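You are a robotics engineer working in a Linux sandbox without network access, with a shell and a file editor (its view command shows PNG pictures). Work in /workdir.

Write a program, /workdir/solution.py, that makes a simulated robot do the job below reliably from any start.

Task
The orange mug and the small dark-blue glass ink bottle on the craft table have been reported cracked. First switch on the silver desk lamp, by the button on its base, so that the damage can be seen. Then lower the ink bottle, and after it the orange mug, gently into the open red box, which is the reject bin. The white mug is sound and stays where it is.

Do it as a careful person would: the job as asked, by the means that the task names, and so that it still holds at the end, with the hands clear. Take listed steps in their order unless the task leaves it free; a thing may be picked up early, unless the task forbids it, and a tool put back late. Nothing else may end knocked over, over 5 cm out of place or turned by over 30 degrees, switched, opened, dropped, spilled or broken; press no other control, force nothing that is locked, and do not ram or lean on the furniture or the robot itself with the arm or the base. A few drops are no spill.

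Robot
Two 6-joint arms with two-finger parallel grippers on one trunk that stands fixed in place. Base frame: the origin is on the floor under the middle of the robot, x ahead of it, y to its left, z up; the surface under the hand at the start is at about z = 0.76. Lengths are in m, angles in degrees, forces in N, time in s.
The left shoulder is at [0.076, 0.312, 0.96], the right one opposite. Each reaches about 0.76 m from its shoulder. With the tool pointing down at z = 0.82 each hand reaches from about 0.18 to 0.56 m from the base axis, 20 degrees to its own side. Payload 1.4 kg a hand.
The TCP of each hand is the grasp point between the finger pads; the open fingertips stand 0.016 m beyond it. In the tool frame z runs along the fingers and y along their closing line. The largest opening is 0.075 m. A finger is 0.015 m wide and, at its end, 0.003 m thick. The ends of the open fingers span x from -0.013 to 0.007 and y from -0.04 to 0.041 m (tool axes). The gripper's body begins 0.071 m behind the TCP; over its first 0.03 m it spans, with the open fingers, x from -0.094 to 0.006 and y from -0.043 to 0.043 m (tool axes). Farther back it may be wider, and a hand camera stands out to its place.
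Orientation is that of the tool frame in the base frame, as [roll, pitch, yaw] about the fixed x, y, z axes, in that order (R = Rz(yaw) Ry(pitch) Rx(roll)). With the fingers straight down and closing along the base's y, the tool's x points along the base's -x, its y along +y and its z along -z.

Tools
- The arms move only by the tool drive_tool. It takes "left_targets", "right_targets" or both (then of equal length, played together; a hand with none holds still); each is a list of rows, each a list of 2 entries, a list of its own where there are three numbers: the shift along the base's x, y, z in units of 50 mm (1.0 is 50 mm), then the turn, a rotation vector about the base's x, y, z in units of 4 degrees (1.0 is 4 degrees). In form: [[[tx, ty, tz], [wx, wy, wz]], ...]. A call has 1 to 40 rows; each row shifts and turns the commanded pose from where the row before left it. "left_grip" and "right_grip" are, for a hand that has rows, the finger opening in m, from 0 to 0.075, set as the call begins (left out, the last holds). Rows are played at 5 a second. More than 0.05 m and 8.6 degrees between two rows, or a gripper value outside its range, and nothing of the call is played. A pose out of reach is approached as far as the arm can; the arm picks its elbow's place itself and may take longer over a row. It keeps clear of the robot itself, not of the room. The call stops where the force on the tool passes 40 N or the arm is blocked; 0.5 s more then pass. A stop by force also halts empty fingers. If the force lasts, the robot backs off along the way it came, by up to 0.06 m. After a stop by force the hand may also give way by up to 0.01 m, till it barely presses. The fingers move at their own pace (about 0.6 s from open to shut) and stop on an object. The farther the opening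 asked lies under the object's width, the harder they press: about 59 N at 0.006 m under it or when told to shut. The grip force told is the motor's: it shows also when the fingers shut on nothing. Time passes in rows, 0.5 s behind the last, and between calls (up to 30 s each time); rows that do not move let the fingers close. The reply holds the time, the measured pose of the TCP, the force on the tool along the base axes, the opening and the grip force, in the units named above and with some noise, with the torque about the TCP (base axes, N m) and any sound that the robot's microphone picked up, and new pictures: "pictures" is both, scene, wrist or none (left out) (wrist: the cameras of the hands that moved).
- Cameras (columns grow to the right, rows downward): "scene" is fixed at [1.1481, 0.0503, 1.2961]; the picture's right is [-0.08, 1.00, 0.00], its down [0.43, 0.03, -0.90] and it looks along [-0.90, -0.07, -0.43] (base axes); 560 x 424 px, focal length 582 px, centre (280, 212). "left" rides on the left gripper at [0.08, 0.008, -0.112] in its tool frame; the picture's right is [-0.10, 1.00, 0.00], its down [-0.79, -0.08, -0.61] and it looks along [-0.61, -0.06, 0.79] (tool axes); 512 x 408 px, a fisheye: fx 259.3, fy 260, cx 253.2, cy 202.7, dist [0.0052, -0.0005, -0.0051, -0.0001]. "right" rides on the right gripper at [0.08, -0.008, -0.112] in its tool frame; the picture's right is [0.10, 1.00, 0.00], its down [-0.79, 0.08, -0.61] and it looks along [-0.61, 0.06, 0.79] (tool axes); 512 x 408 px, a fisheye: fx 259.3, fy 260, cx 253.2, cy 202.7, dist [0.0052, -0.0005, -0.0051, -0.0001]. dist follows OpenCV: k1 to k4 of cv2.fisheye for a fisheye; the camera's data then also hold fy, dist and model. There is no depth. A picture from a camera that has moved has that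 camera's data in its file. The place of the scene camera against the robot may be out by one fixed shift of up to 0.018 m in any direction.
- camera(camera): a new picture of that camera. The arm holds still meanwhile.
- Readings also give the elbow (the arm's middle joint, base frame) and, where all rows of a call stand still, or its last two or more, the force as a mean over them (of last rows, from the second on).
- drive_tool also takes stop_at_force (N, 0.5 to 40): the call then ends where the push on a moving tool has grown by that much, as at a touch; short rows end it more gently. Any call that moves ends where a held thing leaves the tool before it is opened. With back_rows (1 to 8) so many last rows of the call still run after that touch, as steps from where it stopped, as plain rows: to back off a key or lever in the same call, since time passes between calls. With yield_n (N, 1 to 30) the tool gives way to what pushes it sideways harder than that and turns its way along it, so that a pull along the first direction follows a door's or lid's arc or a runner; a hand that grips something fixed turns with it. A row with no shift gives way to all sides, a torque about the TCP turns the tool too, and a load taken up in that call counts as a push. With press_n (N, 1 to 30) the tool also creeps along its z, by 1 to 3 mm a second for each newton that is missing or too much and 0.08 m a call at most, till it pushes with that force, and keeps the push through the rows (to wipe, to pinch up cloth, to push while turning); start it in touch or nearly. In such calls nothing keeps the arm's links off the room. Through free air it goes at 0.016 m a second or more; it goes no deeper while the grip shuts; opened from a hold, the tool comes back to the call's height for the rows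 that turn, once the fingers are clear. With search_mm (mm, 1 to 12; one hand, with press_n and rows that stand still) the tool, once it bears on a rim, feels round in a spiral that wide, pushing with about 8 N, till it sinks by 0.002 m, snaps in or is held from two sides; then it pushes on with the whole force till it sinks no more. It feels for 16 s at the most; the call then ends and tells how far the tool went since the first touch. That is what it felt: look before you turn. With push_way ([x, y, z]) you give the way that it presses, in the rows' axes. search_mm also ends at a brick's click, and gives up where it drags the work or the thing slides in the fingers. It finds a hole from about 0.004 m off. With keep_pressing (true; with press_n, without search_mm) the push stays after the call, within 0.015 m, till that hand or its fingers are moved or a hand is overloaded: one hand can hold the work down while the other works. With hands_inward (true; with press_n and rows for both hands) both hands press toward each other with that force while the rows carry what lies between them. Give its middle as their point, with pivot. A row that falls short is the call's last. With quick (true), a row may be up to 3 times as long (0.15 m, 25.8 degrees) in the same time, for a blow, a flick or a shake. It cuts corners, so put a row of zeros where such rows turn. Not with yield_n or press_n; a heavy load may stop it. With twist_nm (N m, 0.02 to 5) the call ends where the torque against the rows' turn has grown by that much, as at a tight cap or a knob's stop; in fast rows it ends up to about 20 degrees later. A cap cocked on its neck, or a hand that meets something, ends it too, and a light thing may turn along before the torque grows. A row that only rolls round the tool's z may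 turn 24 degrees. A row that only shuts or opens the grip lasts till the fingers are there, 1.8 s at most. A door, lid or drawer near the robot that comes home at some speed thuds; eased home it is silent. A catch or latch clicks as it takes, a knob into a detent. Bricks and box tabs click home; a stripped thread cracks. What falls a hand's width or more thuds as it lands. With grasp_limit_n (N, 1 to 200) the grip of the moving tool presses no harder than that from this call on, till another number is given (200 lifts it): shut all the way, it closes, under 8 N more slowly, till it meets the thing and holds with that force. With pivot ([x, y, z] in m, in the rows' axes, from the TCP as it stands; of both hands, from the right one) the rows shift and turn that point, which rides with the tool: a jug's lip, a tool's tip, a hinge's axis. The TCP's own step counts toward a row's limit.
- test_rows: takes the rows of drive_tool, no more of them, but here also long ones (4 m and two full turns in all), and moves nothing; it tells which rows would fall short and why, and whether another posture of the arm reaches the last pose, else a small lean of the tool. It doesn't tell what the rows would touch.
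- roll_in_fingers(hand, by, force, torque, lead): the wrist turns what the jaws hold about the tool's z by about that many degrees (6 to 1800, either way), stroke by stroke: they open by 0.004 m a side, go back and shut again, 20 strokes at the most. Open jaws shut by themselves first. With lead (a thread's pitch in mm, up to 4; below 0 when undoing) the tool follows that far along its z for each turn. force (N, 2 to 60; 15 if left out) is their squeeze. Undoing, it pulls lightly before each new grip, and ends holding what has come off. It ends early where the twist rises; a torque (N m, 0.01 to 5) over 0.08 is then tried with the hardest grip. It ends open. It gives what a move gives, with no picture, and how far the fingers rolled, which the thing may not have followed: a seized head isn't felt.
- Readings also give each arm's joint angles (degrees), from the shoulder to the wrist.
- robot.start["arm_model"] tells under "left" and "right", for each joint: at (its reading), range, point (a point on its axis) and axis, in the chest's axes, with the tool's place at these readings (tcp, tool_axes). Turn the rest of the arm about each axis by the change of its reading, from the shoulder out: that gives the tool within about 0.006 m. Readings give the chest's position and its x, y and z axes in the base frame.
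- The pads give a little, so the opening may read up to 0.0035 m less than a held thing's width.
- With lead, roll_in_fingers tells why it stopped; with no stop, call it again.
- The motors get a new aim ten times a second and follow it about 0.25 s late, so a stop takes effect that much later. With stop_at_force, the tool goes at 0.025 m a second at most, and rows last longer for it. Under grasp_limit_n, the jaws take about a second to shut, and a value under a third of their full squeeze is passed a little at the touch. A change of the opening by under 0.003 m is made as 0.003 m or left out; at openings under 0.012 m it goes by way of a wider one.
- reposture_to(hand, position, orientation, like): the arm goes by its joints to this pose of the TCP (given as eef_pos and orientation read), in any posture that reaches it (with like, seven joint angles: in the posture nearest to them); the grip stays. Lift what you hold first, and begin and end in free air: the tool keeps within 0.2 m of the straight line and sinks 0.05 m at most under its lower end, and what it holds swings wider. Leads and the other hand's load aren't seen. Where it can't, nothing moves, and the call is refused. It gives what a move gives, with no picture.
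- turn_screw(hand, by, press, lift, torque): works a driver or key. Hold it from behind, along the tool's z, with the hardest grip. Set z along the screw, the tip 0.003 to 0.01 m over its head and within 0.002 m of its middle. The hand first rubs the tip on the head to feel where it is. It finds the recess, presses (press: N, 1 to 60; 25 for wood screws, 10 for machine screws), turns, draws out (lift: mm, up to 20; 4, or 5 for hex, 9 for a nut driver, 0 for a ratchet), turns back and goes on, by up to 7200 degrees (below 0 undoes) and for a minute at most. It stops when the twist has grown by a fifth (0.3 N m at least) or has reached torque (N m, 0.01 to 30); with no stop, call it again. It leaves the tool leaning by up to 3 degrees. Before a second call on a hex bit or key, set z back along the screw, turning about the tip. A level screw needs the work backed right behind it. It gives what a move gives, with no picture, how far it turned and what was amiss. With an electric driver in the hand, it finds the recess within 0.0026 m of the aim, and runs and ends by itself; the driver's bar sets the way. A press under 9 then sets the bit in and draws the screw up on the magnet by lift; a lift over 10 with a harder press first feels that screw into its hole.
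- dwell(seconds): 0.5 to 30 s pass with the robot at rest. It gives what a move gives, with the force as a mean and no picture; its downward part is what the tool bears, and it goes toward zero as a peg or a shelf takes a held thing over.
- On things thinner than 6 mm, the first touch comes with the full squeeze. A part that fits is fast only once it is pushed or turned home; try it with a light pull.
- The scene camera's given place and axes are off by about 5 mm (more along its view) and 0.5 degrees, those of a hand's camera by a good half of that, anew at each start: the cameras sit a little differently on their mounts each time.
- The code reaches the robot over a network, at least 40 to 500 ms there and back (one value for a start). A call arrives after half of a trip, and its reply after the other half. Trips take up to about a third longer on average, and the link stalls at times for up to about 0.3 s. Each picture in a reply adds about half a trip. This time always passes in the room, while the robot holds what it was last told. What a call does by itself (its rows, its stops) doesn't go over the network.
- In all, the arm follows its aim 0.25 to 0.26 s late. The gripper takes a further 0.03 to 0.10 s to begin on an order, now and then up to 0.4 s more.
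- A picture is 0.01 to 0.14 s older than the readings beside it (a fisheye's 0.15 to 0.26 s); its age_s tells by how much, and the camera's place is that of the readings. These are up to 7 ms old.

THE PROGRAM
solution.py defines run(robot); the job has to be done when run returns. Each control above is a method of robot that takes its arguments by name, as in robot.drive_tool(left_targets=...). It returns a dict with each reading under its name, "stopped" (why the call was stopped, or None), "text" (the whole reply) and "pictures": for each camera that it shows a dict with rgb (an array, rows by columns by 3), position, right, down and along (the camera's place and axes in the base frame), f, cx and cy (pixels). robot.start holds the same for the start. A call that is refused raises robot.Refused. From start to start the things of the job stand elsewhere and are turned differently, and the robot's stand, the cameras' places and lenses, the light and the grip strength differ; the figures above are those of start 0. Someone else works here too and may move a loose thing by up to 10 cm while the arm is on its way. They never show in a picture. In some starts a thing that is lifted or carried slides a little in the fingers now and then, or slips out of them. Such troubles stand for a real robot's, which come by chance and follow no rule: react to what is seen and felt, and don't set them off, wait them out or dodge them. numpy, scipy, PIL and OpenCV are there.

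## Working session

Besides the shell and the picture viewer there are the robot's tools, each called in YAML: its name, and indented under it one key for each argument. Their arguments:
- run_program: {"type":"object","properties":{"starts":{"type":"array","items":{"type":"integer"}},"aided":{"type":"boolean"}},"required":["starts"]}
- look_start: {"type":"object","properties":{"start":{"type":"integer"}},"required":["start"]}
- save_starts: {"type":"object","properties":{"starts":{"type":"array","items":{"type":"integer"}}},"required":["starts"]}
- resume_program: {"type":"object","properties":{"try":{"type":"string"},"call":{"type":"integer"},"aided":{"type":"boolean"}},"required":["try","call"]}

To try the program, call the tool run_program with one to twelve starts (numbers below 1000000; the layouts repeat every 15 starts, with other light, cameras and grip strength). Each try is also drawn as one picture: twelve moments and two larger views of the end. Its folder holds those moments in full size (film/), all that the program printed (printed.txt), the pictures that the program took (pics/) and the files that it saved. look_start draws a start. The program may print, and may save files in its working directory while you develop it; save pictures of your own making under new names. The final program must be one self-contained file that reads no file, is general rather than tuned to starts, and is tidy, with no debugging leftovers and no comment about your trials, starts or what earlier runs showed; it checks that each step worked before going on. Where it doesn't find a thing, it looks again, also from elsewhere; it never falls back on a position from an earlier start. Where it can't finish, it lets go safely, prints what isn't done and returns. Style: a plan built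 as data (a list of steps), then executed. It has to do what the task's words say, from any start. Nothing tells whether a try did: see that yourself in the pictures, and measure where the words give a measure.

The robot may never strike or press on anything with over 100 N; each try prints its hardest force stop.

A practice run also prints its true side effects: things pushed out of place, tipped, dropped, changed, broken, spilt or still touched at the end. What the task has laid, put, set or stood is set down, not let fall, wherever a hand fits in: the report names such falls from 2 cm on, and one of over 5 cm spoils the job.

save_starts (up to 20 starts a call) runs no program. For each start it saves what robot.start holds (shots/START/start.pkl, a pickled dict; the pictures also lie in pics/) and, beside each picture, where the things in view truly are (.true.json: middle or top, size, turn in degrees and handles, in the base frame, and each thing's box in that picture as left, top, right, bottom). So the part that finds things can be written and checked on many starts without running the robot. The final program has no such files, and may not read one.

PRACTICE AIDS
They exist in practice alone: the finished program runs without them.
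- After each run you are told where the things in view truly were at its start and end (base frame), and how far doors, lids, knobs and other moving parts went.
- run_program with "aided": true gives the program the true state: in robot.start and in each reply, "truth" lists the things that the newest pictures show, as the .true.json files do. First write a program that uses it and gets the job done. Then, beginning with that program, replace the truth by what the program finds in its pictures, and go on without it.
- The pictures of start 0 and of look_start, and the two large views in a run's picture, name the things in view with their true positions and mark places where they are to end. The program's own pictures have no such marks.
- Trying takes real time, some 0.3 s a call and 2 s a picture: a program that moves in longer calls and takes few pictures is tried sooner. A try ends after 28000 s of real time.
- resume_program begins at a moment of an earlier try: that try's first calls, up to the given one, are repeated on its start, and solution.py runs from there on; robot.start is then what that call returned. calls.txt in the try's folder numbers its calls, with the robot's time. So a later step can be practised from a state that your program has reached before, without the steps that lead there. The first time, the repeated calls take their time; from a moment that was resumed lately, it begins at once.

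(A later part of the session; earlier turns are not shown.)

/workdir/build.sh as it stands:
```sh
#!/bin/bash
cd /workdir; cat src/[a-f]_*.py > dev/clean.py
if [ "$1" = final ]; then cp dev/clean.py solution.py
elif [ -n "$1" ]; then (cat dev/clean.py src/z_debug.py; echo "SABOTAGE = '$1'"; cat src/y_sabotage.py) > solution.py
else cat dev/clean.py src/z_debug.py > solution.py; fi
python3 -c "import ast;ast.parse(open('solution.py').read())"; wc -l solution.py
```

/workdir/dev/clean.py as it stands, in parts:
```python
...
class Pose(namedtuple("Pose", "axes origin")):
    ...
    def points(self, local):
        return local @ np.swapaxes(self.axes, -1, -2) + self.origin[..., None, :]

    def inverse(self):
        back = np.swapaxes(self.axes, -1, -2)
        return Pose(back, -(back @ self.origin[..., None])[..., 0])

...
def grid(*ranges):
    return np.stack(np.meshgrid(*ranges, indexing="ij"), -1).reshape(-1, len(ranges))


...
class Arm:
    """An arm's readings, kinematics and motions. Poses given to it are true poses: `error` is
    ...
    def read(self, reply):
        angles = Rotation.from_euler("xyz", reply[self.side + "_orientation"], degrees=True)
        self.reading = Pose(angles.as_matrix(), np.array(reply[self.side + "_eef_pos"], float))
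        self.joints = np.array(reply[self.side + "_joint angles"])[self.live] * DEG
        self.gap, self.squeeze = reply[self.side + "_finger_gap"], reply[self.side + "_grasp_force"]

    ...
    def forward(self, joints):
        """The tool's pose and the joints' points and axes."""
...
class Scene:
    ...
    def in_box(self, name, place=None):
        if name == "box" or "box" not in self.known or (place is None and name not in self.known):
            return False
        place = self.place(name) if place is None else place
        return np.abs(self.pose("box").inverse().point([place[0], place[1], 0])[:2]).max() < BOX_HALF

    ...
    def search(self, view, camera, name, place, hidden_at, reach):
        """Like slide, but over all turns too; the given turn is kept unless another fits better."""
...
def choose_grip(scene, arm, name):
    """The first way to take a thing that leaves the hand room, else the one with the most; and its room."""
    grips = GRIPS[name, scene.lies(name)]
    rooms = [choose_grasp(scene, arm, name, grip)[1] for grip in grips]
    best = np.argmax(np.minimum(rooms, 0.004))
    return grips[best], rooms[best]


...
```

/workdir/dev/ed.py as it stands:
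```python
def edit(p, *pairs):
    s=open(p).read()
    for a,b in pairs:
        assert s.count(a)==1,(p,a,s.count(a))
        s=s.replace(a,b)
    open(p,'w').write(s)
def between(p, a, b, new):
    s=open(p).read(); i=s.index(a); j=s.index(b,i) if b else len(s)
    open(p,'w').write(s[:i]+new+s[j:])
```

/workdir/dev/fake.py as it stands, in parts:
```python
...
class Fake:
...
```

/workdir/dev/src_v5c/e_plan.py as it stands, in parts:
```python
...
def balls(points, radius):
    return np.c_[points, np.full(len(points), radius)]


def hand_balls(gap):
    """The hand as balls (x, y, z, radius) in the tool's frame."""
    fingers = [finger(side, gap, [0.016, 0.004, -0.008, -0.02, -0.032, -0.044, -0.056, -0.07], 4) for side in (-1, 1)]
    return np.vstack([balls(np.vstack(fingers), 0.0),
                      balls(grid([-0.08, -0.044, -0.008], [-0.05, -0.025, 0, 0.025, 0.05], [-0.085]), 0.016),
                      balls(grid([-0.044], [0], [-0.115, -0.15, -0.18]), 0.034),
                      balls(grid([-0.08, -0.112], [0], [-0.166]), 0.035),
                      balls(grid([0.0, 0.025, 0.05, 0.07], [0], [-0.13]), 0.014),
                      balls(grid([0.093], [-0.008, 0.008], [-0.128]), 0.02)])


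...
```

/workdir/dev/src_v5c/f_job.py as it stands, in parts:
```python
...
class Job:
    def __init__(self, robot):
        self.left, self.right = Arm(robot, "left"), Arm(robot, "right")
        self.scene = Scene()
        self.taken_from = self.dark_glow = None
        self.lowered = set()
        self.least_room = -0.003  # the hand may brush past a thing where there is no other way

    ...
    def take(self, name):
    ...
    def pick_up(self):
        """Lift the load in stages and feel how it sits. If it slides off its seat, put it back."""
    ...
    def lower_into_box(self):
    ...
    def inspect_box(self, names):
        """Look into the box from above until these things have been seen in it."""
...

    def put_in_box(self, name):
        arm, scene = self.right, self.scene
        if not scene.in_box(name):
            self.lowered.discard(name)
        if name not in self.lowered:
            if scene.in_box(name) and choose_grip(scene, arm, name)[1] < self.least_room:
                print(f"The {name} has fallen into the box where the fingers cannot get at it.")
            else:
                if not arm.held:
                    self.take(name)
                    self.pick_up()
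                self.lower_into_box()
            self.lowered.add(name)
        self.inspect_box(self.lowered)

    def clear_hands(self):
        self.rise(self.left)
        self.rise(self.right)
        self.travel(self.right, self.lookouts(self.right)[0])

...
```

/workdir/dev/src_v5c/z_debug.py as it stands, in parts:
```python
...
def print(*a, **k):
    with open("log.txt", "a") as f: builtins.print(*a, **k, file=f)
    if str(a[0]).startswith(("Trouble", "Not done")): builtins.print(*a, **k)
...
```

```bash
cd /workdir/dev && OMP_NUM_THREADS=1 python3 - <<'E'
from fake import *
a=Arm(Fake(0),'right'); t,p,ax=a.forward(a.joints); print(t.inverse().points(p[3:]).round(3), (ax[3:]@t.axes).round(2))
E
OMP_NUM_THREADS=1 python3 t_plan.py > /tmp/p0.txt; cd .. && python3 - <<'E'
import sys; sys.path.insert(0,'dev')
from ed import *
edit('src/e_plan.py',('''                      balls(grid([-0.044], [0], [-0.115, -0.15, -0.18]), 0.034),
''','''                      balls(grid([-0.044], [0], [-0.115, -0.15]), 0.034),
                      balls(grid([-0.044], [0], [-0.18]), 0.052),
'''))
E
./build.sh final; cd dev; OMP_NUM_THREADS=1 python3 t_plan.py > /tmp/p1.txt; head -3 /tmp/p0.txt | cut -c1-250; diff /tmp/p0.txt /tmp/p1.txt | cut -c1-250 | head -24
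```

```text
[[-0.044 -0.001 -0.24 ]
 [-0.083 -0.    -0.166]
 [-0.044 -0.    -0.131]] [[-0.    1.   -0.01]
 [ 1.    0.   -0.  ]
 [ 0.    0.    1.  ]]
1481 solution.py
0 press [0.448 0.232 0.8  ] h-41 l40 21 via 1 | bottle h-4 l14 q3=56 20 | -> h-7 l14 [ 42. -14.] 13 | mug h34 l36 q3=55 17 | -> h-47 l36 [-28.  14.] 15 0.9s
1 press [0.397 0.181 0.8  ] h-37 l40 22 via 1 | bottle h46 l22 q3=102 22 | -> h-4 l22 [35. -7.] 13 | mug h40 l20 q3=50 18 | -> h-34 l20 [-35. -35.] 11 0.9s
2 press [0.347 0.132 0.8  ] h-39 l40 22 via 2 | bottle h16 l14 q3=112 20 | -> h37 l14 [ 14. -42.] 13 | mug h34 l20 q3=85 18 | -> h7 l20 [-28.  28.] 17 1.4s
2,3c2,3
< 1 press [0.397 0.181 0.8  ] h-37 l40 22 via 1 | bottle h46 l22 q3=102 22 | -> h-4 l22 [35. -7.] 13 | mug h40 l20 q3=50 18 | -> h-34 l20 [-35. -35.] 11 0.9s
< 2 press [0.347 0.132 0.8  ] h-39 l40 22 via 2 | bottle h16 l14 q3=112 20 | -> h37 l14 [ 14. -42.] 13 | mug h34 l20 q3=85 18 | -> h7 l20 [-28.  28.] 17 1.4s
---
> 1 press [0.397 0.181 0.8  ] h-37 l40 22 via 1 | bottle h46 l22 q3=102 22 | -> h-4 l22 [35. -7.] 13 | mug h40 l20 q3=50 18 | -> h-34 l20 [-35. -35.] 11 0.8s
> 2 press [0.347 0.132 0.8  ] h-39 l40 22 via 2 | bottle h16 l14 q3=112 20 | -> h37 l14 [ 14. -42.] 13 | mug h34 l20 q3=85 18 | -> h7 l20 [-28.  28.] 17 1.5s
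8c8
< 7 press [0.497 0.181 0.8  ] h-37 l40 22 via 1 | bottle h34 l18 q3=67 20 | -> h55 l18 [ 42. -14.] 12 | mug h24 l40 q3=51 13 | -> h15 l40 [-28. -35.] 11 0.9s
---
> 7 press [0.497 0.181 0.8  ] h-37 l40 22 via 1 | bottle h34 l18 q3=67 20 | -> h55 l18 [ 42. -14.] 12 | mug h24 l40 q3=51 13 | -> h15 l40 [-28. -35.] 11 0.8s
10,12c10,12
< 9 press [0.397 0.181 0.8  ] h-37 l40 22 via 2 | bottle h46 l22 q3=102 21 | -> h-21 l22 [-35.   7.] 13 | mug h40 l20 q3=50 18 | -> h-51 l20 [35. 21.] 11 1.5s
< 10 press [0.398 0.232 0.8  ] h-41 l40 21 via 1 | bottle h32 l18 q3=83 21 | -> h80 l18 [ 14. -42.] 12 | mug h40 l28 q3=52 17 | -> h50 l28 [-21.  28.] 18 1.0s
< 11 press [0.397 0.132 0.8  ] h-39 l40 22 via 1 | bottle h0 l14 q3=100 20 | -> h15 l14 [14. 42.] 13 | mug h19 l20 q3=83 19 | -> h-5 l20 [ 35. -35.] 11 0.9s
---
> 9 press [0.397 0.181 0.8  ] h-37 l40 22 via 2 | bottle h46 l22 q3=102 21 | -> h-21 l22 [-35.   7.] 13 | mug h40 l20 q3=50 18 | -> h-51 l20 [35. 21.] 11 1.4s
> 10 press [0.398 0.232 0.8  ] h-41 l40 21 via 1 | bottle h32 l18 q3=83 21 | -> h80 l18 [ 14. -42.] 12 | mug h40 l28 q3=52 17 | -> h50 l28 [-21.  28.] 18 0.9s
> 11 press [0.397 0.132 0.8  ] h-39 l40 22 via 1 | bottle h0 l14 q3=100 20 | -> h15 l14 [14. 42.] 13 | mug h19 l20 q3=83 19 | -> h-5 l20 [ 35. -35.] 11 0.8s
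14c14
< 13 press [0.397 0.181 0.8  ] h-37 l40 22 via 2 | bottle h-4 l10 q3=84 11 | -> h-19 l10 [-14. -42.] 14 | mug h34 l20 q3=72 18 | -> h51 l20 [35. 14.] 11 1.6s
---
> 13 press [0.397 0.181 0.8  ] h-37 l40 22 via 2 | bottle h-4 l10 q3=84 11 | -> h-19 l10 [-14. -42.] 14 | mug h34 l20 q3=72 18 | -> h51 l20 [35. 14.] 11 1.5s
```

```bash
cd /workdir && python3 - <<'E'
import sys; sys.path.insert(0,'dev')
from ed import *
edit('src/e_plan.py',('''                      balls(grid([-0.044], [0], [-0.115, -0.15]), 0.034),
                      balls(grid([-0.044], [0], [-0.18]), 0.052),
                      balls(grid([-0.08, -0.112], [0], [-0.166]), 0.035),
''','''                      balls(grid([-0.044], [0], [-0.115, -0.15, -0.18]), 0.034),
                      balls(grid([-0.075], [-0.016, 0.016], [-0.166]), 0.035),
                      balls(grid([-0.112], [0], [-0.166]), 0.035),
'''))
E
./build.sh final; cd dev; OMP_NUM_THREADS=1 python3 t_plan.py > /tmp/p1.txt; diff <(sed 's/ [0-9.]*s$//' /tmp/p0.txt) <(sed 's/ [0-9.]*s$//' /tmp/p1.txt) | cut -c1-250 | head -24; OMP_NUM_THREADS=1 python3 t_plan5.py | head -1
```

```text
1481 solution.py
60 ok [56 60 60] >3 [46 60 60] [[-6.0, -0.0, 4.0, 10.0], [10.0, 11.0, 11.0, 12.0], [4.0, 8.0, 11.0, 11.0]] [35 18  7]
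```

```bash
cd /workdir && ./build.sh "inbox bottle"
```

```text
1636 solution.py
```

run_program:
  starts: [360,361,362,364,366,371]
  aided: true

```text
start 360: the program ran to its end; ended at 358 s after 216 calls; force stops 0; side effects: gift box open was pushed out of place; ink bottle was dropped, not set down; blue ink bottle was let fall 9 cm into its place; picture: runs/035_start360/film.png
truly, at the start (base frame, m): desk lamp switch middle [0.453, 0.227, 0.782], slid to -0.0 (shut 0.0, open 0.002); blue ink bottle middle [0.42, 0.06, 0.794], turned -90.0 degrees; open gift box middle [0.466, -0.138, 0.8], turned 173.0 degrees; gift mug middle [0.523, 0.052, 0.805], turned -167.0 degrees; lid middle [0.42, 0.06, 0.823], turned -90.0 degrees; desk lamp middle [0.5, 0.299, 0.988], turned 180.0 degrees; transfer mug middle [0.499, -0.34, 0.805], turned 0.0 degrees; glue stick middle [0.66, 0.08, 0.808], turned -90.0 degrees
truly, at the end (base frame, m): desk lamp switch middle [0.453, 0.227, 0.782], slid to -0.0 (shut 0.0, open 0.002); blue ink bottle middle [0.412, -0.099, 0.789], turned -179.0 degrees; open gift box middle [0.45, -0.084, 0.8], turned -174.0 degrees; gift mug middle [0.458, -0.048, 0.809], turned 167.0 degrees; desk lamp middle [0.5, 0.299, 0.988], turned 180.0 degrees; lid middle [0.41, -0.069, 0.789], turned -179.0 degrees; transfer mug middle [0.499, -0.34, 0.805], turned 0.0 degrees
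truly, parts that move: desk lamp switch slides from 0 (shut) to 2 (open) mm: -0 at the start, -0 to 1.5 on the way, -0 at the end
Trouble (lower the ink bottle into the red box): the bottle slipped out of the fingers
Trouble (lower the ink bottle into the red box): something is in the way of the right hand
Trouble (lower the ink bottle into the red box): the fingers do not get round the bottle
Trouble (lower the ink bottle into the red box): something is in the way of the right hand
Trouble (lower the ink bottle into the red box): the bottle has moved
Trouble (lower the ink bottle into the red box): something is in the way of the right hand

start 361: the program ran to its end; ended at 222 s after 120 calls; force stops 0; side effects: ink bottle was dropped, not set down; blue ink bottle was let fall 7 cm into its place; picture: runs/035_start361/film.png
truly, at the start (base frame, m): desk lamp switch middle [0.402, 0.178, 0.782], slid to -0.0 (shut 0.0, open 0.002); blue ink bottle middle [0.37, 0.01, 0.794], turned -90.0 degrees; open gift box middle [0.432, -0.226, 0.8], turned 176.0 degrees; gift mug middle [0.509, 0.03, 0.805], turned 0.0 degrees; lid middle [0.37, 0.01, 0.823], turned -90.0 degrees; desk lamp middle [0.45, 0.25, 0.988], turned 179.0 degrees; transfer mug middle [0.449, -0.39, 0.805], turned 0.0 degrees; marker pen middle [0.59, -0.09, 0.769], turned -82.0 degrees; roll of washi tape middle [0.6, -0.23, 0.767], turned -90.0 degrees; roll of washi tape middle [0.6, -0.33, 0.767], turned -90.0 degrees
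truly, at the end (base frame, m): desk lamp switch middle [0.402, 0.178, 0.782], slid to -0.0 (shut 0.0, open 0.002); blue ink bottle middle [0.394, -0.239, 0.798], turned -137.0 degrees; open gift box middle [0.432, -0.226, 0.8], turned 176.0 degrees; gift mug middle [0.466, -0.217, 0.809], turned -61.0 degrees; lid middle [0.394, -0.239, 0.827], turned -137.0 degrees; desk lamp middle [0.45, 0.25, 0.988], turned 179.0 degrees; transfer mug middle [0.449, -0.39, 0.805], turned 0.0 degrees; invitation box middle [0.65, 0.37, 0.766], turned -91.0 degrees
truly, parts that move: desk lamp switch slides from 0 (shut) to 2 (open) mm: -0 at the start, -0 to 1.2 on the way, -0 at the end
Trouble (lower the ink bottle into the red box): the bottle slipped out of the fingers

start 362: the program ran to its end; ended at 270 s after 134 calls; force stops 0; side effects: none; picture: runs/035_start362/film.png
truly, at the start (base frame, m): desk lamp switch middle [0.353, 0.127, 0.782], slid to -0.0 (shut 0.0, open 0.002); blue ink bottle middle [0.32, -0.04, 0.794], turned -90.0 degrees; open gift box middle [0.314, -0.239, 0.8], turned -53.0 degrees; gift mug middle [0.459, -0.02, 0.805], turned 0.0 degrees; lid middle [0.32, -0.04, 0.823], turned -90.0 degrees; transfer mug middle [0.399, -0.44, 0.805], turned 0.0 degrees; roll of washi tape middle [0.55, -0.28, 0.767], turned -90.0 degrees; marker pen middle [0.54, -0.14, 0.769], turned -82.0 degrees; roll of washi tape middle [0.55, -0.38, 0.767], turned -90.0 degrees; roll of washi tape middle [0.58, -0.33, 0.767], turned -90.0 degrees; desk lamp middle [0.4, 0.199, 0.988], turned 180.0 degrees; pencil middle [0.585, -0.14, 0.764], turned -95.0 degrees; glue stick middle [0.56, -0.02, 0.808], turned -90.0 degrees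; pulp coaster middle [0.57, 0.5, 0.761], turned -90.0 degrees
truly, at the end (base frame, m): desk lamp switch middle [0.353, 0.127, 0.782], slid to -0.0 (shut 0.0, open 0.002); blue ink bottle middle [0.28, -0.217, 0.798], turned -149.0 degrees; open gift box middle [0.315, -0.242, 0.8], turned -53.0 degrees; gift mug middle [0.32, -0.269, 0.809], turned 53.0 degrees; lid middle [0.28, -0.217, 0.827], turned -149.0 degrees; desk lamp middle [0.4, 0.199, 0.988], turned 180.0 degrees; transfer mug middle [0.399, -0.44, 0.805], turned 0.0 degrees; pulp coaster middle [0.57, 0.5, 0.761], turned -90.0 degrees; invitation box middle [0.6, 0.32, 0.766], turned -91.0 degrees; marker pen middle [0.54, -0.14, 0.769], turned -82.0 degrees; roll of washi tape middle [0.55, -0.28, 0.767], turned -90.0 degrees; glue stick middle [0.56, -0.02, 0.808], turned -90.0 degrees
truly, parts that move: desk lamp switch slides from 0 (shut) to 2 (open) mm: -0 at the start, -0 to 1.7 on the way, -0 at the end
Trouble (lower the ink bottle into the red box): the bottle slipped out of the fingers
Trouble (lower the orange mug into the red box): the mug slipped out of the fingers

start 364: the program ran to its end; ended at 262 s after 144 calls; force stops 0; side effects: ink bottle was dropped, not set down; picture: runs/035_start364/film.png
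truly, at the start (base frame, m): desk lamp switch middle [0.453, 0.227, 0.782], slid to -0.0 (shut 0.0, open 0.002); blue ink bottle middle [0.42, 0.06, 0.794], turned -90.0 degrees; open gift box middle [0.455, -0.15, 0.8], turned 43.0 degrees; gift mug middle [0.559, 0.08, 0.805], turned 0.0 degrees; lid middle [0.42, 0.06, 0.823], turned -90.0 degrees; desk lamp middle [0.5, 0.299, 0.988], turned 180.0 degrees; transfer mug middle [0.499, -0.34, 0.805], turned 0.0 degrees
truly, at the end (base frame, m): desk lamp switch middle [0.453, 0.227, 0.782], slid to -0.0 (shut 0.0, open 0.002); blue ink bottle middle [0.418, -0.174, 0.789], turned -136.0 degrees; open gift box middle [0.453, -0.151, 0.8], turned 43.0 degrees; gift mug middle [0.497, -0.135, 0.809], turned -14.0 degrees; desk lamp middle [0.5, 0.299, 0.988], turned 180.0 degrees; lid middle [0.439, -0.195, 0.789], turned -136.0 degrees; transfer mug middle [0.499, -0.34, 0.805], turned 0.0 degrees
truly, parts that move: desk lamp switch slides from 0 (shut) to 2 (open) mm: -0 at the start, -0 to 1.8 on the way, -0 at the end
Trouble (lower the ink bottle into the red box): the bottle slipped out of the fingers
Trouble (lower the ink bottle into the red box): the bottle slipped out of the fingers

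start 366: the program ran to its end; ended at 215 s after 113 calls; force stops 0; side effects: ink bottle was dropped, not set down; blue ink bottle was let fall 8 cm into its place; picture: runs/035_start366/film.png
truly, at the start (base frame, m): desk lamp switch middle [0.453, 0.127, 0.782], slid to -0.0 (shut 0.0, open 0.002); blue ink bottle middle [0.42, -0.04, 0.794], turned -90.0 degrees; open gift box middle [0.482, -0.229, 0.8], turned 112.0 degrees; gift mug middle [0.559, -0.02, 0.805], turned 0.0 degrees; lid middle [0.42, -0.04, 0.823], turned -90.0 degrees; transfer mug middle [0.499, -0.44, 0.805], turned 0.0 degrees; desk lamp middle [0.5, 0.199, 0.988], turned 180.0 degrees; marker pen middle [0.64, -0.14, 0.769], turned -82.0 degrees; roll of washi tape middle [0.65, -0.28, 0.767], turned -90.0 degrees
truly, at the end (base frame, m): desk lamp switch middle [0.453, 0.127, 0.782], slid to -0.0 (shut 0.0, open 0.002); blue ink bottle middle [0.506, -0.195, 0.798], turned -97.0 degrees; open gift box middle [0.482, -0.229, 0.8], turned 112.0 degrees; gift mug middle [0.482, -0.25, 0.809], turned 0.0 degrees; lid middle [0.506, -0.195, 0.827], turned -97.0 degrees; desk lamp middle [0.5, 0.199, 0.988], turned 180.0 degrees; transfer mug middle [0.499, -0.44, 0.805], turned 0.0 degrees
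truly, parts that move: desk lamp switch slides from 0 (shut) to 2 (open) mm: -0 at the start, -0 to 1 on the way, -0 at the end
Trouble (lower the ink bottle into the red box): the bottle slipped out of the fingers

start 371: the program ran to its end; ended at 191 s after 118 calls; force stops 0; side effects: ink bottle was dropped, not set down; picture: runs/035_start371/film.png
truly, at the start (base frame, m): desk lamp switch middle [0.403, 0.127, 0.782], slid to -0.0 (shut 0.0, open 0.002); blue ink bottle middle [0.37, -0.04, 0.794], turned -90.0 degrees; open gift box middle [0.438, -0.261, 0.8], turned 105.0 degrees; gift mug middle [0.489, -0.059, 0.805], turned -27.0 degrees; desk lamp middle [0.45, 0.199, 0.988], turned 180.0 degrees; lid middle [0.37, -0.04, 0.823], turned -90.0 degrees; invitation box middle [0.635, 0.15, 0.766], turned -93.0 degrees; invitation box middle [0.65, 0.32, 0.766], turned -91.0 degrees; transfer mug middle [0.449, -0.44, 0.805], turned 0.0 degrees; marker pen middle [0.59, -0.14, 0.769], turned -82.0 degrees; glue stick middle [0.61, -0.02, 0.808], turned -90.0 degrees; roll of washi tape middle [0.6, -0.28, 0.767], turned -90.0 degrees; pulp coaster middle [0.62, 0.5, 0.761], turned -90.0 degrees; pencil middle [0.635, -0.14, 0.764], turned -95.0 degrees
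truly, at the end (base frame, m): desk lamp switch middle [0.403, 0.127, 0.782], slid to -0.0 (shut 0.0, open 0.002); blue ink bottle middle [0.438, -0.299, 0.789], turned -96.0 degrees; open gift box middle [0.439, -0.258, 0.8], turned 105.0 degrees; gift mug middle [0.471, -0.235, 0.809], turned -35.0 degrees; desk lamp middle [0.45, 0.199, 0.988], turned 180.0 degrees; lid middle [0.467, -0.302, 0.789], turned -96.0 degrees; transfer mug middle [0.449, -0.44, 0.805], turned 0.0 degrees; pulp coaster middle [0.62, 0.5, 0.761], turned -90.0 degrees
truly, parts that move: desk lamp switch slides from 0 (shut) to 2 (open) mm: -0 at the start, -0 to 1.1 on the way, -0 at the end
Trouble (lower the ink bottle into the red box): the bottle slipped out of the fingers
```

```bash
cd /workdir && python3 - <<'E'
import glob,re,os
for f in sorted(glob.glob('runs/*/log.txt')):
    L=open(f).read().split('\n'); sab=-99
    for i,l in enumerate(L):
        if l.startswith('SABOTAGE'): sab=i
        if l.startswith('Trouble') and ('slipped' in l or 'slid' in l) and i-sab>12:
            prev=[x for x in L[max(0,i-8):i] if 'foot' in x]
            m=re.search(r'^(#\d+).* r (\S+) at (\[[^]]*\]).*foot ([-\d.]+)',prev[-1]) if prev else None
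            print(f.split('/')[1], l.split(': ')[-1][:16], m.groups() if m else '')
E
ls runs/035_start360; grep -n "Trouble\|TRULYMOVED box\|plan" runs/035_start360/log.txt | sed 's/LOOK.*TRULYMOVED box/box/' | awk '/Trouble|box/{if(prev~/plan/)print prev; print} {prev=$0}' | cut -c1-130 | head -40
```

```text
014_start203 the bottle slipp 
014_start208 the bottle slipp 
014_start208 the bottle slipp 
016_start300 the bottle slipp 
019_start311 the bottle slipp 
023_start203 the mug slipped  
023_start300 the mug slipped  ('#74', 'move<rise<lift', '[0.559 0.024 0.859]', '29.3')
023_start311 the mug slipped  
024_start315 the mug slipped  ('#86', 'move<rise<lift', '[ 0.499 -0.011  0.902]', '68.5')
024_start320 the bottle slid  ('#37', 'move<rise<lift', '[ 0.32  -0.042  0.847]', '56.9')
024_start320 the bottle slipp ('#37', 'move<rise<lift', '[ 0.32  -0.042  0.847]', '56.9')
026_start306 the mug slid in  ('#135', 'move<descend<_descend', '[ 0.475 -0.297  0.855]', '46.9')
026_start306 the mug slid in  ('#140', 'move<travel<home_in', '[ 0.43  -0.305  0.928]', '116.6')
027_start301 the mug slipped  ('#74', 'move<rise<_rise', '[ 0.495 -0.011  0.869]', '36.5')
029_start302 the mug slipped  ('#111', 'move<rise<_rise', '[ 0.34  -0.006  0.809]', '-32.4')
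029_start302 the mug slid in  ('#135', 'push<set_down<stand_up', '[ 0.345 -0.016  0.845]', '2.8')
029_start302 the mug slipped  ('#157', 'move<travel<home_in', '[ 0.312 -0.246  0.995]', '144.1')
029_start303 the bottle slipp ('#36', 'move<rise<_rise', '[0.363 0.05  0.851]', '59.3')
031_start302 the bottle slipp ('#35', 'move<rise<_rise', '[ 0.316 -0.048  0.9  ]', '109.1')
031_start306 the bottle slipp ('#33', 'move<rise<_rise', '[ 0.418 -0.058  0.85 ]', '58.0')
031_start309 the mug slipped  ('#89', 'move<rise<_rise', '[ 0.541 -0.037  0.848]', '2.9')
034_start348 the bottle slipp ('#56', 'move<rise<_rise', '[0.451 0.069 0.799]', '11.1')
035_start362 the mug slipped  ('#94', 'move<rise<_rise', '[ 0.447 -0.05   0.844]', '6.6')
035_start364 the bottle slipp ('#40', 'move<rise<_rise', '[0.413 0.048 0.853]', '59.8')
calls.txt
film
film.png
log.txt
look004.pkl
look006.pkl
look008.pkl
look010.pkl
look012.pkl
look014.pkl
look026.pkl
look028.pkl
look031.pkl
look038.pkl
look040.pkl
look043.pkl
look051.pkl
look053.pkl
look055.pkl
look057.pkl
look059.pkl
look061.pkl
look068.pkl
look070.pkl
look072.pkl
look074.pkl
look076.pkl
look078.pkl
look084.pkl
look086.pkl
look088.pkl
look090.pkl
look093.pkl
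look095.pkl
look097.pkl
look099.pkl
look103.pkl
look108.pkl
look110.pkl
look112.pkl
look114.pkl
look116.pkl
look123.pkl
look127.pkl
look130.pkl
look132.pkl
look134.pkl
look136.pkl
look138.pkl
look145.pkl
look147.pkl
look149.pkl
look151.pkl
look153.pkl
look158.pkl
look164.pkl
look166.pkl
look168.pkl
look172.pkl
look181.pkl
look183.pkl
look187.pkl
look190.pkl
look197.pkl
look199.pkl
look202.pkl
look206.pkl
look215.pkl
pics
printed.txt
solution.py
56:      plan [ 0.424 -0.151  0.792] heading -7 lean 14 room 11 0.4s
64:Trouble (lower the ink bottle into the red box): the bottle slipped out of the fingers
89:      plan [ 0.418 -0.1    0.796] heading 8 lean 10 room -1 0.0s
94:Trouble (lower the ink bottle into the red box): something is in the way of the right hand
97:#68   box [ 1. 12.] -1deg TRULYMOVED bottle [ 4. -2.] 0deg 0.2s
120:      plan [ 0.418 -0.105  0.795] heading 8 lean 22 room -0 0.0s
126:#84   box [-6.  5.] 4deg TRULYMOVED bottle [-9.  3.] 5deg 0.4s
128:#86   box [2. 8.] 1deg TRULYMOVED bottle [2. 7.] 1deg 0.3s
130:#88   box [1. 7.] 1deg TRULYMOVED bottle [1. 6.] 1deg 0.4s
132:#90   box [-2.  8.] 2deg TRULYMOVED bottle [-3.  6.] 1deg 0.4s
133:Trouble (lower the ink bottle into the red box): the fingers do not get round the bottle
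154:      plan [ 0.409 -0.088  0.796] heading 16 lean 10 room -1 0.0s
158:#103   box [8. 7.] 358deg TRULYMOVED bottle [9. 8.] -2deg 0.3s
159:      plan [ 0.409 -0.087  0.796] heading 16 lean 10 room -1 0.0s
161:Trouble (lower the ink bottle into the red box): something is in the way of the right hand
186:      plan [ 0.41  -0.085  0.795] heading 15 lean 22 room -1 0.0s
193:#123   box [-11.   0.] -355deg TRULYMOVED bottle [-13.  -6.] 4deg 0.4s
197:#127   box [-8.  8.] 3deg TRULYMOVED bottle [-8.  4.] 3deg 0.5s
198:Trouble (lower the ink bottle into the red box): the bottle has moved
222:      plan [ 0.391 -0.084  0.795] heading 22 lean 18 room -1 0.0s
227:Trouble (lower the ink bottle into the red box): something is in the way of the right hand
293:      plan [0.559 0.018 0.833] heading 34 lean 36 room 17 0.0s
303:#197   box [ 1. -3.] -1deg 0.2s
```

```bash
cd /workdir && f() { grep "^#\($2\) " runs/$1/log.txt | sed 's/ off \[[^]]*\] [0-9.]*deg//; s/ q3 [0-9]* sag \[[^]]*\]//; s/ err \[[^]]*\] \[[^]]*\]//' | cut -c1-175; echo; }; f 034_start348 "5[4-9]"; f 035_start362 "9[1-9]\|10[0-3]"; f 031_start309 "8[6-9]\|9[0-4]"; f 035_start364 "3[6-9]\|4[0-9]"
```

```text
#54   LOOK r bottle(5,4,-0)TILT91.0LIES[434.  59.  31.] mug(4,3,3) 0.3s
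#55 t=83.8 r grip<_g<take at [0.454 0.073 0.788]  gap 0.031 sq 36.3 F [1.4, 1.5, 3.2]  
#56 t=85.8 r move<rise<_rise at [0.451 0.069 0.799] gap 0.0307 sq 35.7 F [-2.1, -0.2, -3.1] foot 11.1 
#58 t=89.1 r report_slip<drive<_d at [0.453 0.072 0.833]  gap 0.0 sq 0.0 F [-0.3, 0.1, -0.3]  
#58 t=89.1 r move<rise<_rise at [0.453 0.072 0.833] gap 0.0 sq 0.0 F [-0.3, 0.1, -0.3]  ?
#59 t=91.9 r move<rise<_rise at [0.449 0.077 0.905] gap 0.0 sq 0.0 F [-0.5, -0.6, -2.4]  

#91 t=186.1 r move<descend<_descend at [ 0.453 -0.044  0.837] gap 0.0381 sq 0.0 F [-0.1, 0.3, 1.0]  
#92   LOOK r mug(4,4,0) 0.1s
#93 t=189.1 r grip<_g<take at [ 0.453 -0.045  0.835]  gap 0.0065 sq 52.9 F [-1.0, -0.6, 2.4]  
#94 t=191.2 r move<rise<_rise at [ 0.447 -0.05   0.844] gap 0.0065 sq 53.0 F [-1.2, -0.5, -4.4] foot 6.6 
#96 t=195.3 r report_slip<drive<_d at [ 0.454 -0.047  0.885]  gap 0.0 sq 40.8 F [-0.2, 0.5, 0.6]  
#96 t=195.3 r move<rise<_rise at [ 0.454 -0.047  0.885] gap 0.0 sq 40.8 F [-0.2, 0.5, 0.6]  ?
#97 t=197.4 r move<rise<_rise at [ 0.452 -0.048  0.906] gap 0.0 sq 41.2 F [0.4, 0.7, -1.8]  
#98 t=201.1 r move<travel<look_from at [ 0.23  -0.191  1.052] gap 0.0748 sq 0.0 F [-1.1, 0.4, -3.5]  
#99   LOOK r bottle(5,1,0) box(5,1,1) mug(6,4,-3) TRULYMOVED mug [-10. -34.] 6deg 0.4s
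#100 t=205.6 r move<travel<look_from at [ 0.414 -0.098  0.936] gap 0.0748 sq 0.1 F [-4.5, -1.4, -1.1]  
#101   LOOK r box(5,1,1) mug(6,2,2) 0.3s
#102 t=208.3 r move<travel<home_in at [ 0.41  -0.1    0.923] gap 0.0378 sq 0.0 F [3.3, 2.6, 0.0]  
#103   LOOK r box(5,1,1) mug(5,2,2) 0.1s

#86   LOOK r box(4,-1,1) mug(-4,-15,-88)TILT89.0LIES[527. -22. -27.] 0.8s
#87 t=142.2 r grip<_g<take at [ 0.546 -0.035  0.802]  gap 0.0697 sq 10.4 F [-7.5, -2.8, 0.9]  
#88 t=144.1 r move<rise<_rise at [ 0.541 -0.038  0.817] gap 0.0697 sq 9.7 F [-3.2, -2.2, -3.3] foot -28.3 
#89 t=146.1 r move<rise<_rise at [ 0.541 -0.037  0.848] gap 0.0699 sq 5.3 F [-3.6, -1.7, -3.8] foot 2.9 
#91 t=151.4 r report_slip<drive<_d at [ 0.545 -0.037  0.871]  gap 0.0 sq 13.1 F [-4.1, -1.7, -0.8]  
#91 t=151.4 r move<rise<_rise at [ 0.545 -0.037  0.871] gap 0.0 sq 13.1 F [-4.1, -1.7, -0.8]  ?
#92 t=153.7 r move<rise<_rise at [ 0.531 -0.052  0.9  ] gap 0.0 sq 12.8 F [1.1, 1.8, -0.4]  
#93 t=157.7 r move<travel<look_from at [ 0.231 -0.19   1.051] gap 0.075 sq 0.0 F [1.5, 1.4, 2.0]  
#94   LOOK r bottle(6,-1,-0) box(4,-1,1) mug(4,-9,-73)TILT77.0LIES[601. -46. -18.] TRULYMOVED mug [ 66. -30.] -6deg 0.4s

#36 t=53.5 r grip<_g<take at [0.42  0.051 0.791]  gap 0.0514 sq 16.5 F [1.2, 0.3, 0.7]  
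#37 t=55.6 r move<rise<_rise at [0.416 0.049 0.803] gap 0.0514 sq 16.4 F [-3.8, -2.9, -3.3] foot 10.7 
#38 t=58.1 r move<tilt_bottle<pick_up at [0.412 0.048 0.81 ] gap 0.0514 sq 15.5 F [2.8, 3.3, -1.6] foot 16.7 
#39 t=60.5 r move<rise<_rise at [0.413 0.049 0.834] gap 0.0514 sq 15.5 F [2.8, 2.6, -2.0] foot 40.8 
#40 t=63.0 r move<rise<_rise at [0.413 0.048 0.853] gap 0.0514 sq 16.7 F [-3.4, -4.0, -3.7] foot 59.8 
#42 t=66.6 r report_slip<drive<_d at [0.414 0.049 0.909]  gap 0.0244 sq 0.0 F [-0.5, -1.0, -0.4]  
#43 t=67.9 r report_slip<drive<_d at [0.415 0.049 0.909]  gap 0.0017 sq 0.1 F [-0.2, -1.2, -0.7]  
#43 t=67.9 r move<rise<_rise at [0.415 0.049 0.909] gap 0.0017 sq 0.1 F [-0.2, -1.2, -0.7]  ?
#44 t=71.5 r move<travel<look_from at [ 0.229 -0.189  1.052] gap 0.0746 sq 0.1 F [0.5, 1.0, 0.0]  
#45   LOOK r bottle(22,-22,0)TILT91.0LIES[ 485.   53. -174.] box(9,-3,1) TRULYMOVED mug [8. 2.] 0deg TRULYMOVED bottle [43. 15.] -77deg 0.2s
#46 t=75.7 r move<travel<look_from at [0.419 0.022 0.891] gap 0.0746 sq 0.1 F [-3.8, -4.3, -0.3]  
#47   LOOK r bottle(0,-6,0)TILT91.0LIES[463.  69. -76.] box(9,-4,2) mug(-2,-1,5) 0.8s
#48 t=78.4 r move<travel<home_in at [0.424 0.039 0.879] gap 0.0746 sq 0.1 F [4.7, 4.6, 0.9]  
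#49   LOOK r bottle(0,-6,0)TILT91.0LIES[463.  69. -76.] box(8,-4,2) mug(-1,-1,4) 0.8s
```

```bash
cd /workdir && python3 - <<'E'
import sys; sys.path.insert(0,'dev')
from ed import *
edit('src/f_job.py',
('''        self.lowered = set()
''','''        self.lowered, self.retaken = set(), set()
'''))
between('src/f_job.py','    def put_in_box(self, name):','    def clear_hands(self):','''    def may_retake(self, name):
        """The box is easily shoved, so a thing that fell into it gets one try, if the fingers have room."""
        first = name not in self.retaken
        self.retaken.add(name)
        return first and choose_grip(self.scene, self.right, name)[1] > 0.004

    def put_in_box(self, name):
        inside = self.scene.in_box(name)
        if not inside or (name not in self.lowered and self.may_retake(name)):
            self.lowered.discard(name)
            if not self.right.held:
                self.take(name)
                self.pick_up()
            self.lower_into_box()
        elif name not in self.lowered:
            print(f"The {name} fell into the box, and the fingers cannot get at it to lower it anew.")
        self.lowered.add(name)
        self.inspect_box(self.lowered)

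''')
E
./build.sh "inbox mug"
```

```text
1640 solution.py
```

run_program:
  starts: [375,378,380,382,384,388]
  aided: true

```text
start 375: the program ran to its end; ended at 200 s after 118 calls; force stops 0; side effects: gift mug was dropped, not set down; gift mug was let fall 8 cm into its place; picture: runs/036_start375/film.png
truly, at the start (base frame, m): desk lamp switch middle [0.453, 0.227, 0.782], slid to -0.0 (shut 0.0, open 0.002); blue ink bottle middle [0.42, 0.06, 0.794], turned -90.0 degrees; open gift box middle [0.466, -0.138, 0.8], turned 173.0 degrees; gift mug middle [0.523, 0.052, 0.805], turned -167.0 degrees; transfer mug middle [0.499, -0.34, 0.805], turned 0.0 degrees; lid middle [0.42, 0.06, 0.823], turned -90.0 degrees; roll of washi tape middle [0.65, -0.28, 0.767], turned -90.0 degrees; desk lamp middle [0.5, 0.299, 0.988], turned -180.0 degrees; roll of washi tape middle [0.65, -0.18, 0.767], turned -90.0 degrees; roll of washi tape middle [0.68, -0.23, 0.767], turned -90.0 degrees; memo pad middle [0.69, -0.4, 0.764], turned -91.0 degrees; memo pad middle [0.7, -0.51, 0.764], turned -94.0 degrees; pencil middle [0.685, -0.04, 0.764], turned -95.0 degrees; glue stick middle [0.66, 0.08, 0.808], turned -90.0 degrees
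truly, at the end (base frame, m): desk lamp switch middle [0.453, 0.227, 0.782], slid to -0.0 (shut 0.0, open 0.002); blue ink bottle middle [0.431, -0.138, 0.798], turned -91.0 degrees; open gift box middle [0.471, -0.132, 0.8], turned 174.0 degrees; gift mug middle [0.487, -0.101, 0.809], turned 159.0 degrees; lid middle [0.431, -0.138, 0.827], turned -91.0 degrees; desk lamp middle [0.5, 0.299, 0.988], turned -180.0 degrees; transfer mug middle [0.499, -0.34, 0.805], turned 0.0 degrees
truly, parts that move: desk lamp switch slides from 0 (shut) to 2 (open) mm: -0 at the start, -0 to 1.2 on the way, -0 at the end
Trouble (lower the orange mug into the red box): the mug slipped out of the fingers

start 378: the program ran to its end; ended at 141 s after 87 calls; force stops 0; side effects: gift mug was dropped, not set down; gift mug was let fall 7 cm into its place; picture: runs/036_start378/film.png
truly, at the start (base frame, m): desk lamp switch middle [0.403, 0.227, 0.782], slid to -0.0 (shut 0.0, open 0.002); blue ink bottle middle [0.37, 0.06, 0.794], turned -90.0 degrees; open gift box middle [0.354, -0.178, 0.8], turned -7.0 degrees; gift mug middle [0.488, 0.023, 0.805], turned 89.0 degrees; lid middle [0.37, 0.06, 0.823], turned -90.0 degrees; desk lamp middle [0.45, 0.299, 0.988], turned 180.0 degrees; transfer mug middle [0.449, -0.34, 0.805], turned 0.0 degrees; roll of washi tape middle [0.6, -0.18, 0.767], turned -90.0 degrees; marker pen middle [0.59, -0.04, 0.769], turned -82.0 degrees; roll of washi tape middle [0.6, -0.28, 0.767], turned -90.0 degrees; roll of washi tape middle [0.63, -0.23, 0.767], turned -90.0 degrees; pencil middle [0.635, -0.04, 0.764], turned -95.0 degrees; glue stick middle [0.61, 0.08, 0.808], turned -90.0 degrees
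truly, at the end (base frame, m): desk lamp switch middle [0.403, 0.227, 0.782], slid to -0.0 (shut 0.0, open 0.002); blue ink bottle middle [0.39, -0.189, 0.798], turned -148.0 degrees; open gift box middle [0.353, -0.177, 0.8], turned -7.0 degrees; gift mug middle [0.349, -0.134, 0.809], turned 12.0 degrees; desk lamp middle [0.45, 0.299, 0.988], turned 180.0 degrees; lid middle [0.39, -0.189, 0.827], turned -148.0 degrees; transfer mug middle [0.449, -0.34, 0.805], turned 0.0 degrees; invitation box middle [0.65, 0.42, 0.766], turned -91.0 degrees
truly, parts that move: desk lamp switch slides from 0 (shut) to 2 (open) mm: -0 at the start, -0 to 1.2 on the way, -0 at the end
Trouble (lower the orange mug into the red box): the mug slipped out of the fingers

start 380: the program ran to its end; ended at 219 s after 115 calls; force stops 0; side effects: craft pencil was pushed out of place; craft marker was pushed out of place; gift mug was dropped, not set down; gift mug was let fall 9 cm into its place; picture: runs/036_start380/film.png
truly, at the start (base frame, m): desk lamp switch middle [0.353, 0.127, 0.782], slid to -0.0 (shut 0.0, open 0.002); blue ink bottle middle [0.32, -0.04, 0.794], turned -90.0 degrees; open gift box middle [0.304, -0.175, 0.8], turned 3.0 degrees; gift mug middle [0.459, -0.02, 0.805], turned 0.0 degrees; lid middle [0.32, -0.04, 0.823], turned -90.0 degrees; transfer mug middle [0.399, -0.44, 0.805], turned 0.0 degrees; roll of washi tape middle [0.55, -0.28, 0.767], turned -90.0 degrees; marker pen middle [0.54, -0.14, 0.769], turned -82.0 degrees; roll of washi tape middle [0.55, -0.38, 0.767], turned -90.0 degrees; roll of washi tape middle [0.58, -0.33, 0.767], turned -90.0 degrees; pencil middle [0.585, -0.14, 0.764],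 turned -95.0 degrees; desk lamp middle [0.4, 0.199, 0.988], turned 180.0 degrees; glue stick middle [0.56, -0.02, 0.808], turned -90.0 degrees; pulp coaster middle [0.57, 0.5, 0.761], turned -90.0 degrees
truly, at the end (base frame, m): desk lamp switch middle [0.353, 0.127, 0.782], slid to -0.0 (shut 0.0, open 0.002); blue ink bottle middle [0.292, -0.218, 0.798], turned -96.0 degrees; open gift box middle [0.302, -0.174, 0.8], turned 4.0 degrees; gift mug middle [0.265, -0.14, 0.804], turned 131.0 degrees; lid middle [0.292, -0.218, 0.827], turned -96.0 degrees; desk lamp middle [0.4, 0.199, 0.988], turned 180.0 degrees; transfer mug middle [0.399, -0.44, 0.805], turned 0.0 degrees; pulp coaster middle [0.57, 0.5, 0.761], turned -90.0 degrees; invitation box middle [0.6, 0.32, 0.766], turned -91.0 degrees; roll of washi tape middle [0.55, -0.28, 0.767], turned -90.0 degrees; marker pen middle [0.562, -0.143, 0.769], turned -139.0 degrees; glue stick middle [0.56, -0.02, 0.808], turned -90.0 degrees
truly, parts that move: desk lamp switch slides from 0 (shut) to 2 (open) mm: -0 at the start, -0 to 0.8 on the way, -0 at the end
Trouble (lower the orange mug into the red box): the mug slipped out of the fingers
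Trouble (lower the orange mug into the red box): the mug slipped out of the fingers
Trouble (lower the orange mug into the red box): the mug is not where it was

start 382: the program ran to its end; ended at 178 s after 86 calls; force stops 0; side effects: gift mug was dropped, not set down; gift mug was let fall 9 cm into its place; picture: runs/036_start382/film.png
truly, at the start (base frame, m): desk lamp switch middle [0.503, 0.177, 0.782], slid to -0.0 (shut 0.0, open 0.002); blue ink bottle middle [0.47, 0.01, 0.794], turned -90.0 degrees; open gift box middle [0.466, -0.188, 0.8], turned -125.0 degrees; gift mug middle [0.609, 0.03, 0.805], turned 0.0 degrees; desk lamp middle [0.55, 0.249, 0.988], turned -180.0 degrees; lid middle [0.47, 0.01, 0.823], turned -90.0 degrees; transfer mug middle [0.549, -0.39, 0.805], turned 0.0 degrees
truly, at the end (base frame, m): desk lamp switch middle [0.503, 0.177, 0.782], slid to -0.0 (shut 0.0, open 0.002); blue ink bottle middle [0.444, -0.211, 0.798], turned -69.0 degrees; open gift box middle [0.469, -0.185, 0.8], turned -126.0 degrees; gift mug middle [0.525, -0.168, 0.805], turned 15.0 degrees; lid middle [0.444, -0.211, 0.827], turned -69.0 degrees; desk lamp middle [0.55, 0.249, 0.988], turned -180.0 degrees; transfer mug middle [0.549, -0.39, 0.805], turned 0.0 degrees
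truly, parts that move: desk lamp switch slides from 0 (shut) to 2 (open) mm: -0 at the start, -0 to 1.1 on the way, -0 at the end
Trouble (lower the orange mug into the red box): the mug slipped out of the fingers

start 384: the program ran to its end; ended at 230 s after 121 calls; force stops 0; side effects: gift mug was dropped, not set down; gift mug was let fall 10 cm into its place; picture: runs/036_start384/film.png
truly, at the start (base frame, m): desk lamp switch middle [0.403, 0.177, 0.782], slid to -0.0 (shut 0.0, open 0.002); blue ink bottle middle [0.37, 0.01, 0.794], turned -90.0 degrees; open gift box middle [0.423, -0.184, 0.8], turned -20.0 degrees; gift mug middle [0.509, 0.03, 0.805], turned 0.0 degrees; lid middle [0.37, 0.01, 0.823], turned -90.0 degrees; desk lamp middle [0.45, 0.249, 0.988], turned -180.0 degrees; transfer mug middle [0.449, -0.39, 0.805], turned 0.0 degrees; marker pen middle [0.59, -0.09, 0.769], turned -82.0 degrees; glue stick middle [0.61, 0.03, 0.808], turned -90.0 degrees
truly, at the end (base frame, m): desk lamp switch middle [0.403, 0.177, 0.782], slid to -0.0 (shut 0.0, open 0.002); blue ink bottle middle [0.455, -0.204, 0.798], turned -157.0 degrees; open gift box middle [0.424, -0.179, 0.8], turned -22.0 degrees; gift mug middle [0.43, -0.146, 0.809], turned -10.0 degrees; desk lamp middle [0.45, 0.249, 0.988], turned 180.0 degrees; lid middle [0.455, -0.204, 0.827], turned -157.0 degrees; transfer mug middle [0.449, -0.39, 0.805], turned 0.0 degrees; invitation box middle [0.65, 0.37, 0.766], turned -91.0 degrees; pulp coaster middle [0.62, 0.55, 0.761], turned -90.0 degrees
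truly, parts that move: desk lamp switch slides from 0 (shut) to 2 (open) mm: -0 at the start, -0 to 1.4 on the way, -0 at the end
Trouble (lower the orange mug into the red box): the mug slipped out of the fingers

start 388: the program ran to its end; ended at 374 s after 177 calls; force stops 0; side effects: gift box open was pushed out of place; picture: runs/036_start388/film.png
truly, at the start (base frame, m): desk lamp switch middle [0.403, 0.178, 0.782], slid to -0.0 (shut 0.0, open 0.002); blue ink bottle middle [0.37, 0.01, 0.794], turned -90.0 degrees; open gift box middle [0.411, -0.164, 0.8], turned -109.0 degrees; gift mug middle [0.484, 0.004, 0.805], turned 8.0 degrees; lid middle [0.37, 0.01, 0.823], turned -90.0 degrees; desk lamp middle [0.45, 0.25, 0.988], turned 179.0 degrees; transfer mug middle [0.449, -0.39, 0.805], turned 0.0 degrees; marker pen middle [0.59, -0.09, 0.769], turned -82.0 degrees; glue stick middle [0.61, 0.03, 0.808], turned -90.0 degrees; roll of washi tape middle [0.6, -0.23, 0.767], turned -90.0 degrees
truly, at the end (base frame, m): desk lamp switch middle [0.403, 0.178, 0.782], slid to -0.0 (shut 0.0, open 0.002); blue ink bottle middle [0.414, 0.001, 0.786], turned -118.0 degrees; open gift box middle [0.488, -0.108, 0.8], turned -80.0 degrees; gift mug middle [0.495, 0.02, 0.805], turned -10.0 degrees; desk lamp middle [0.45, 0.25, 0.988], turned 179.0 degrees; lid middle [0.44, -0.012, 0.786], turned -118.0 degrees; transfer mug middle [0.449, -0.39, 0.805], turned 0.0 degrees; invitation box middle [0.65, 0.37, 0.766], turned -91.0 degrees; pulp coaster middle [0.62, 0.55, 0.761], turned -90.0 degrees
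truly, parts that move: desk lamp switch slides from 0 (shut) to 2 (open) mm: -0 at the start, -0 to 0.7 on the way, -0 at the end
Trouble (lower the ink bottle into the red box): the bottle slipped out of the fingers
Trouble (lower the ink bottle into the red box): cannot find the bottle
Trouble (lower the ink bottle into the red box): something is in the way of the right hand
Trouble (lower the ink bottle into the red box): the bottle is not where it was
Trouble (lower the ink bottle into the red box): the bottle is not where it was
Trouble (lower the ink bottle into the red box): the bottle is not where it was
Trouble (lower the ink bottle into the red box): the bottle is not where it was
Trouble (lower the ink bottle into the red box): the bottle is not where it was
Trouble (lower the ink bottle into the red box): the bottle is not where it was
Trouble (lower the ink bottle into the red box): the bottle is not where it was
Trouble (lower the ink bottle into the red box): the bottle is not where it was
Trouble (lower the ink bottle into the red box): something is in the way of the right hand
Not done: lower the ink bottle into the red box; lower the orange mug into the red box; take the right hand clear
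```

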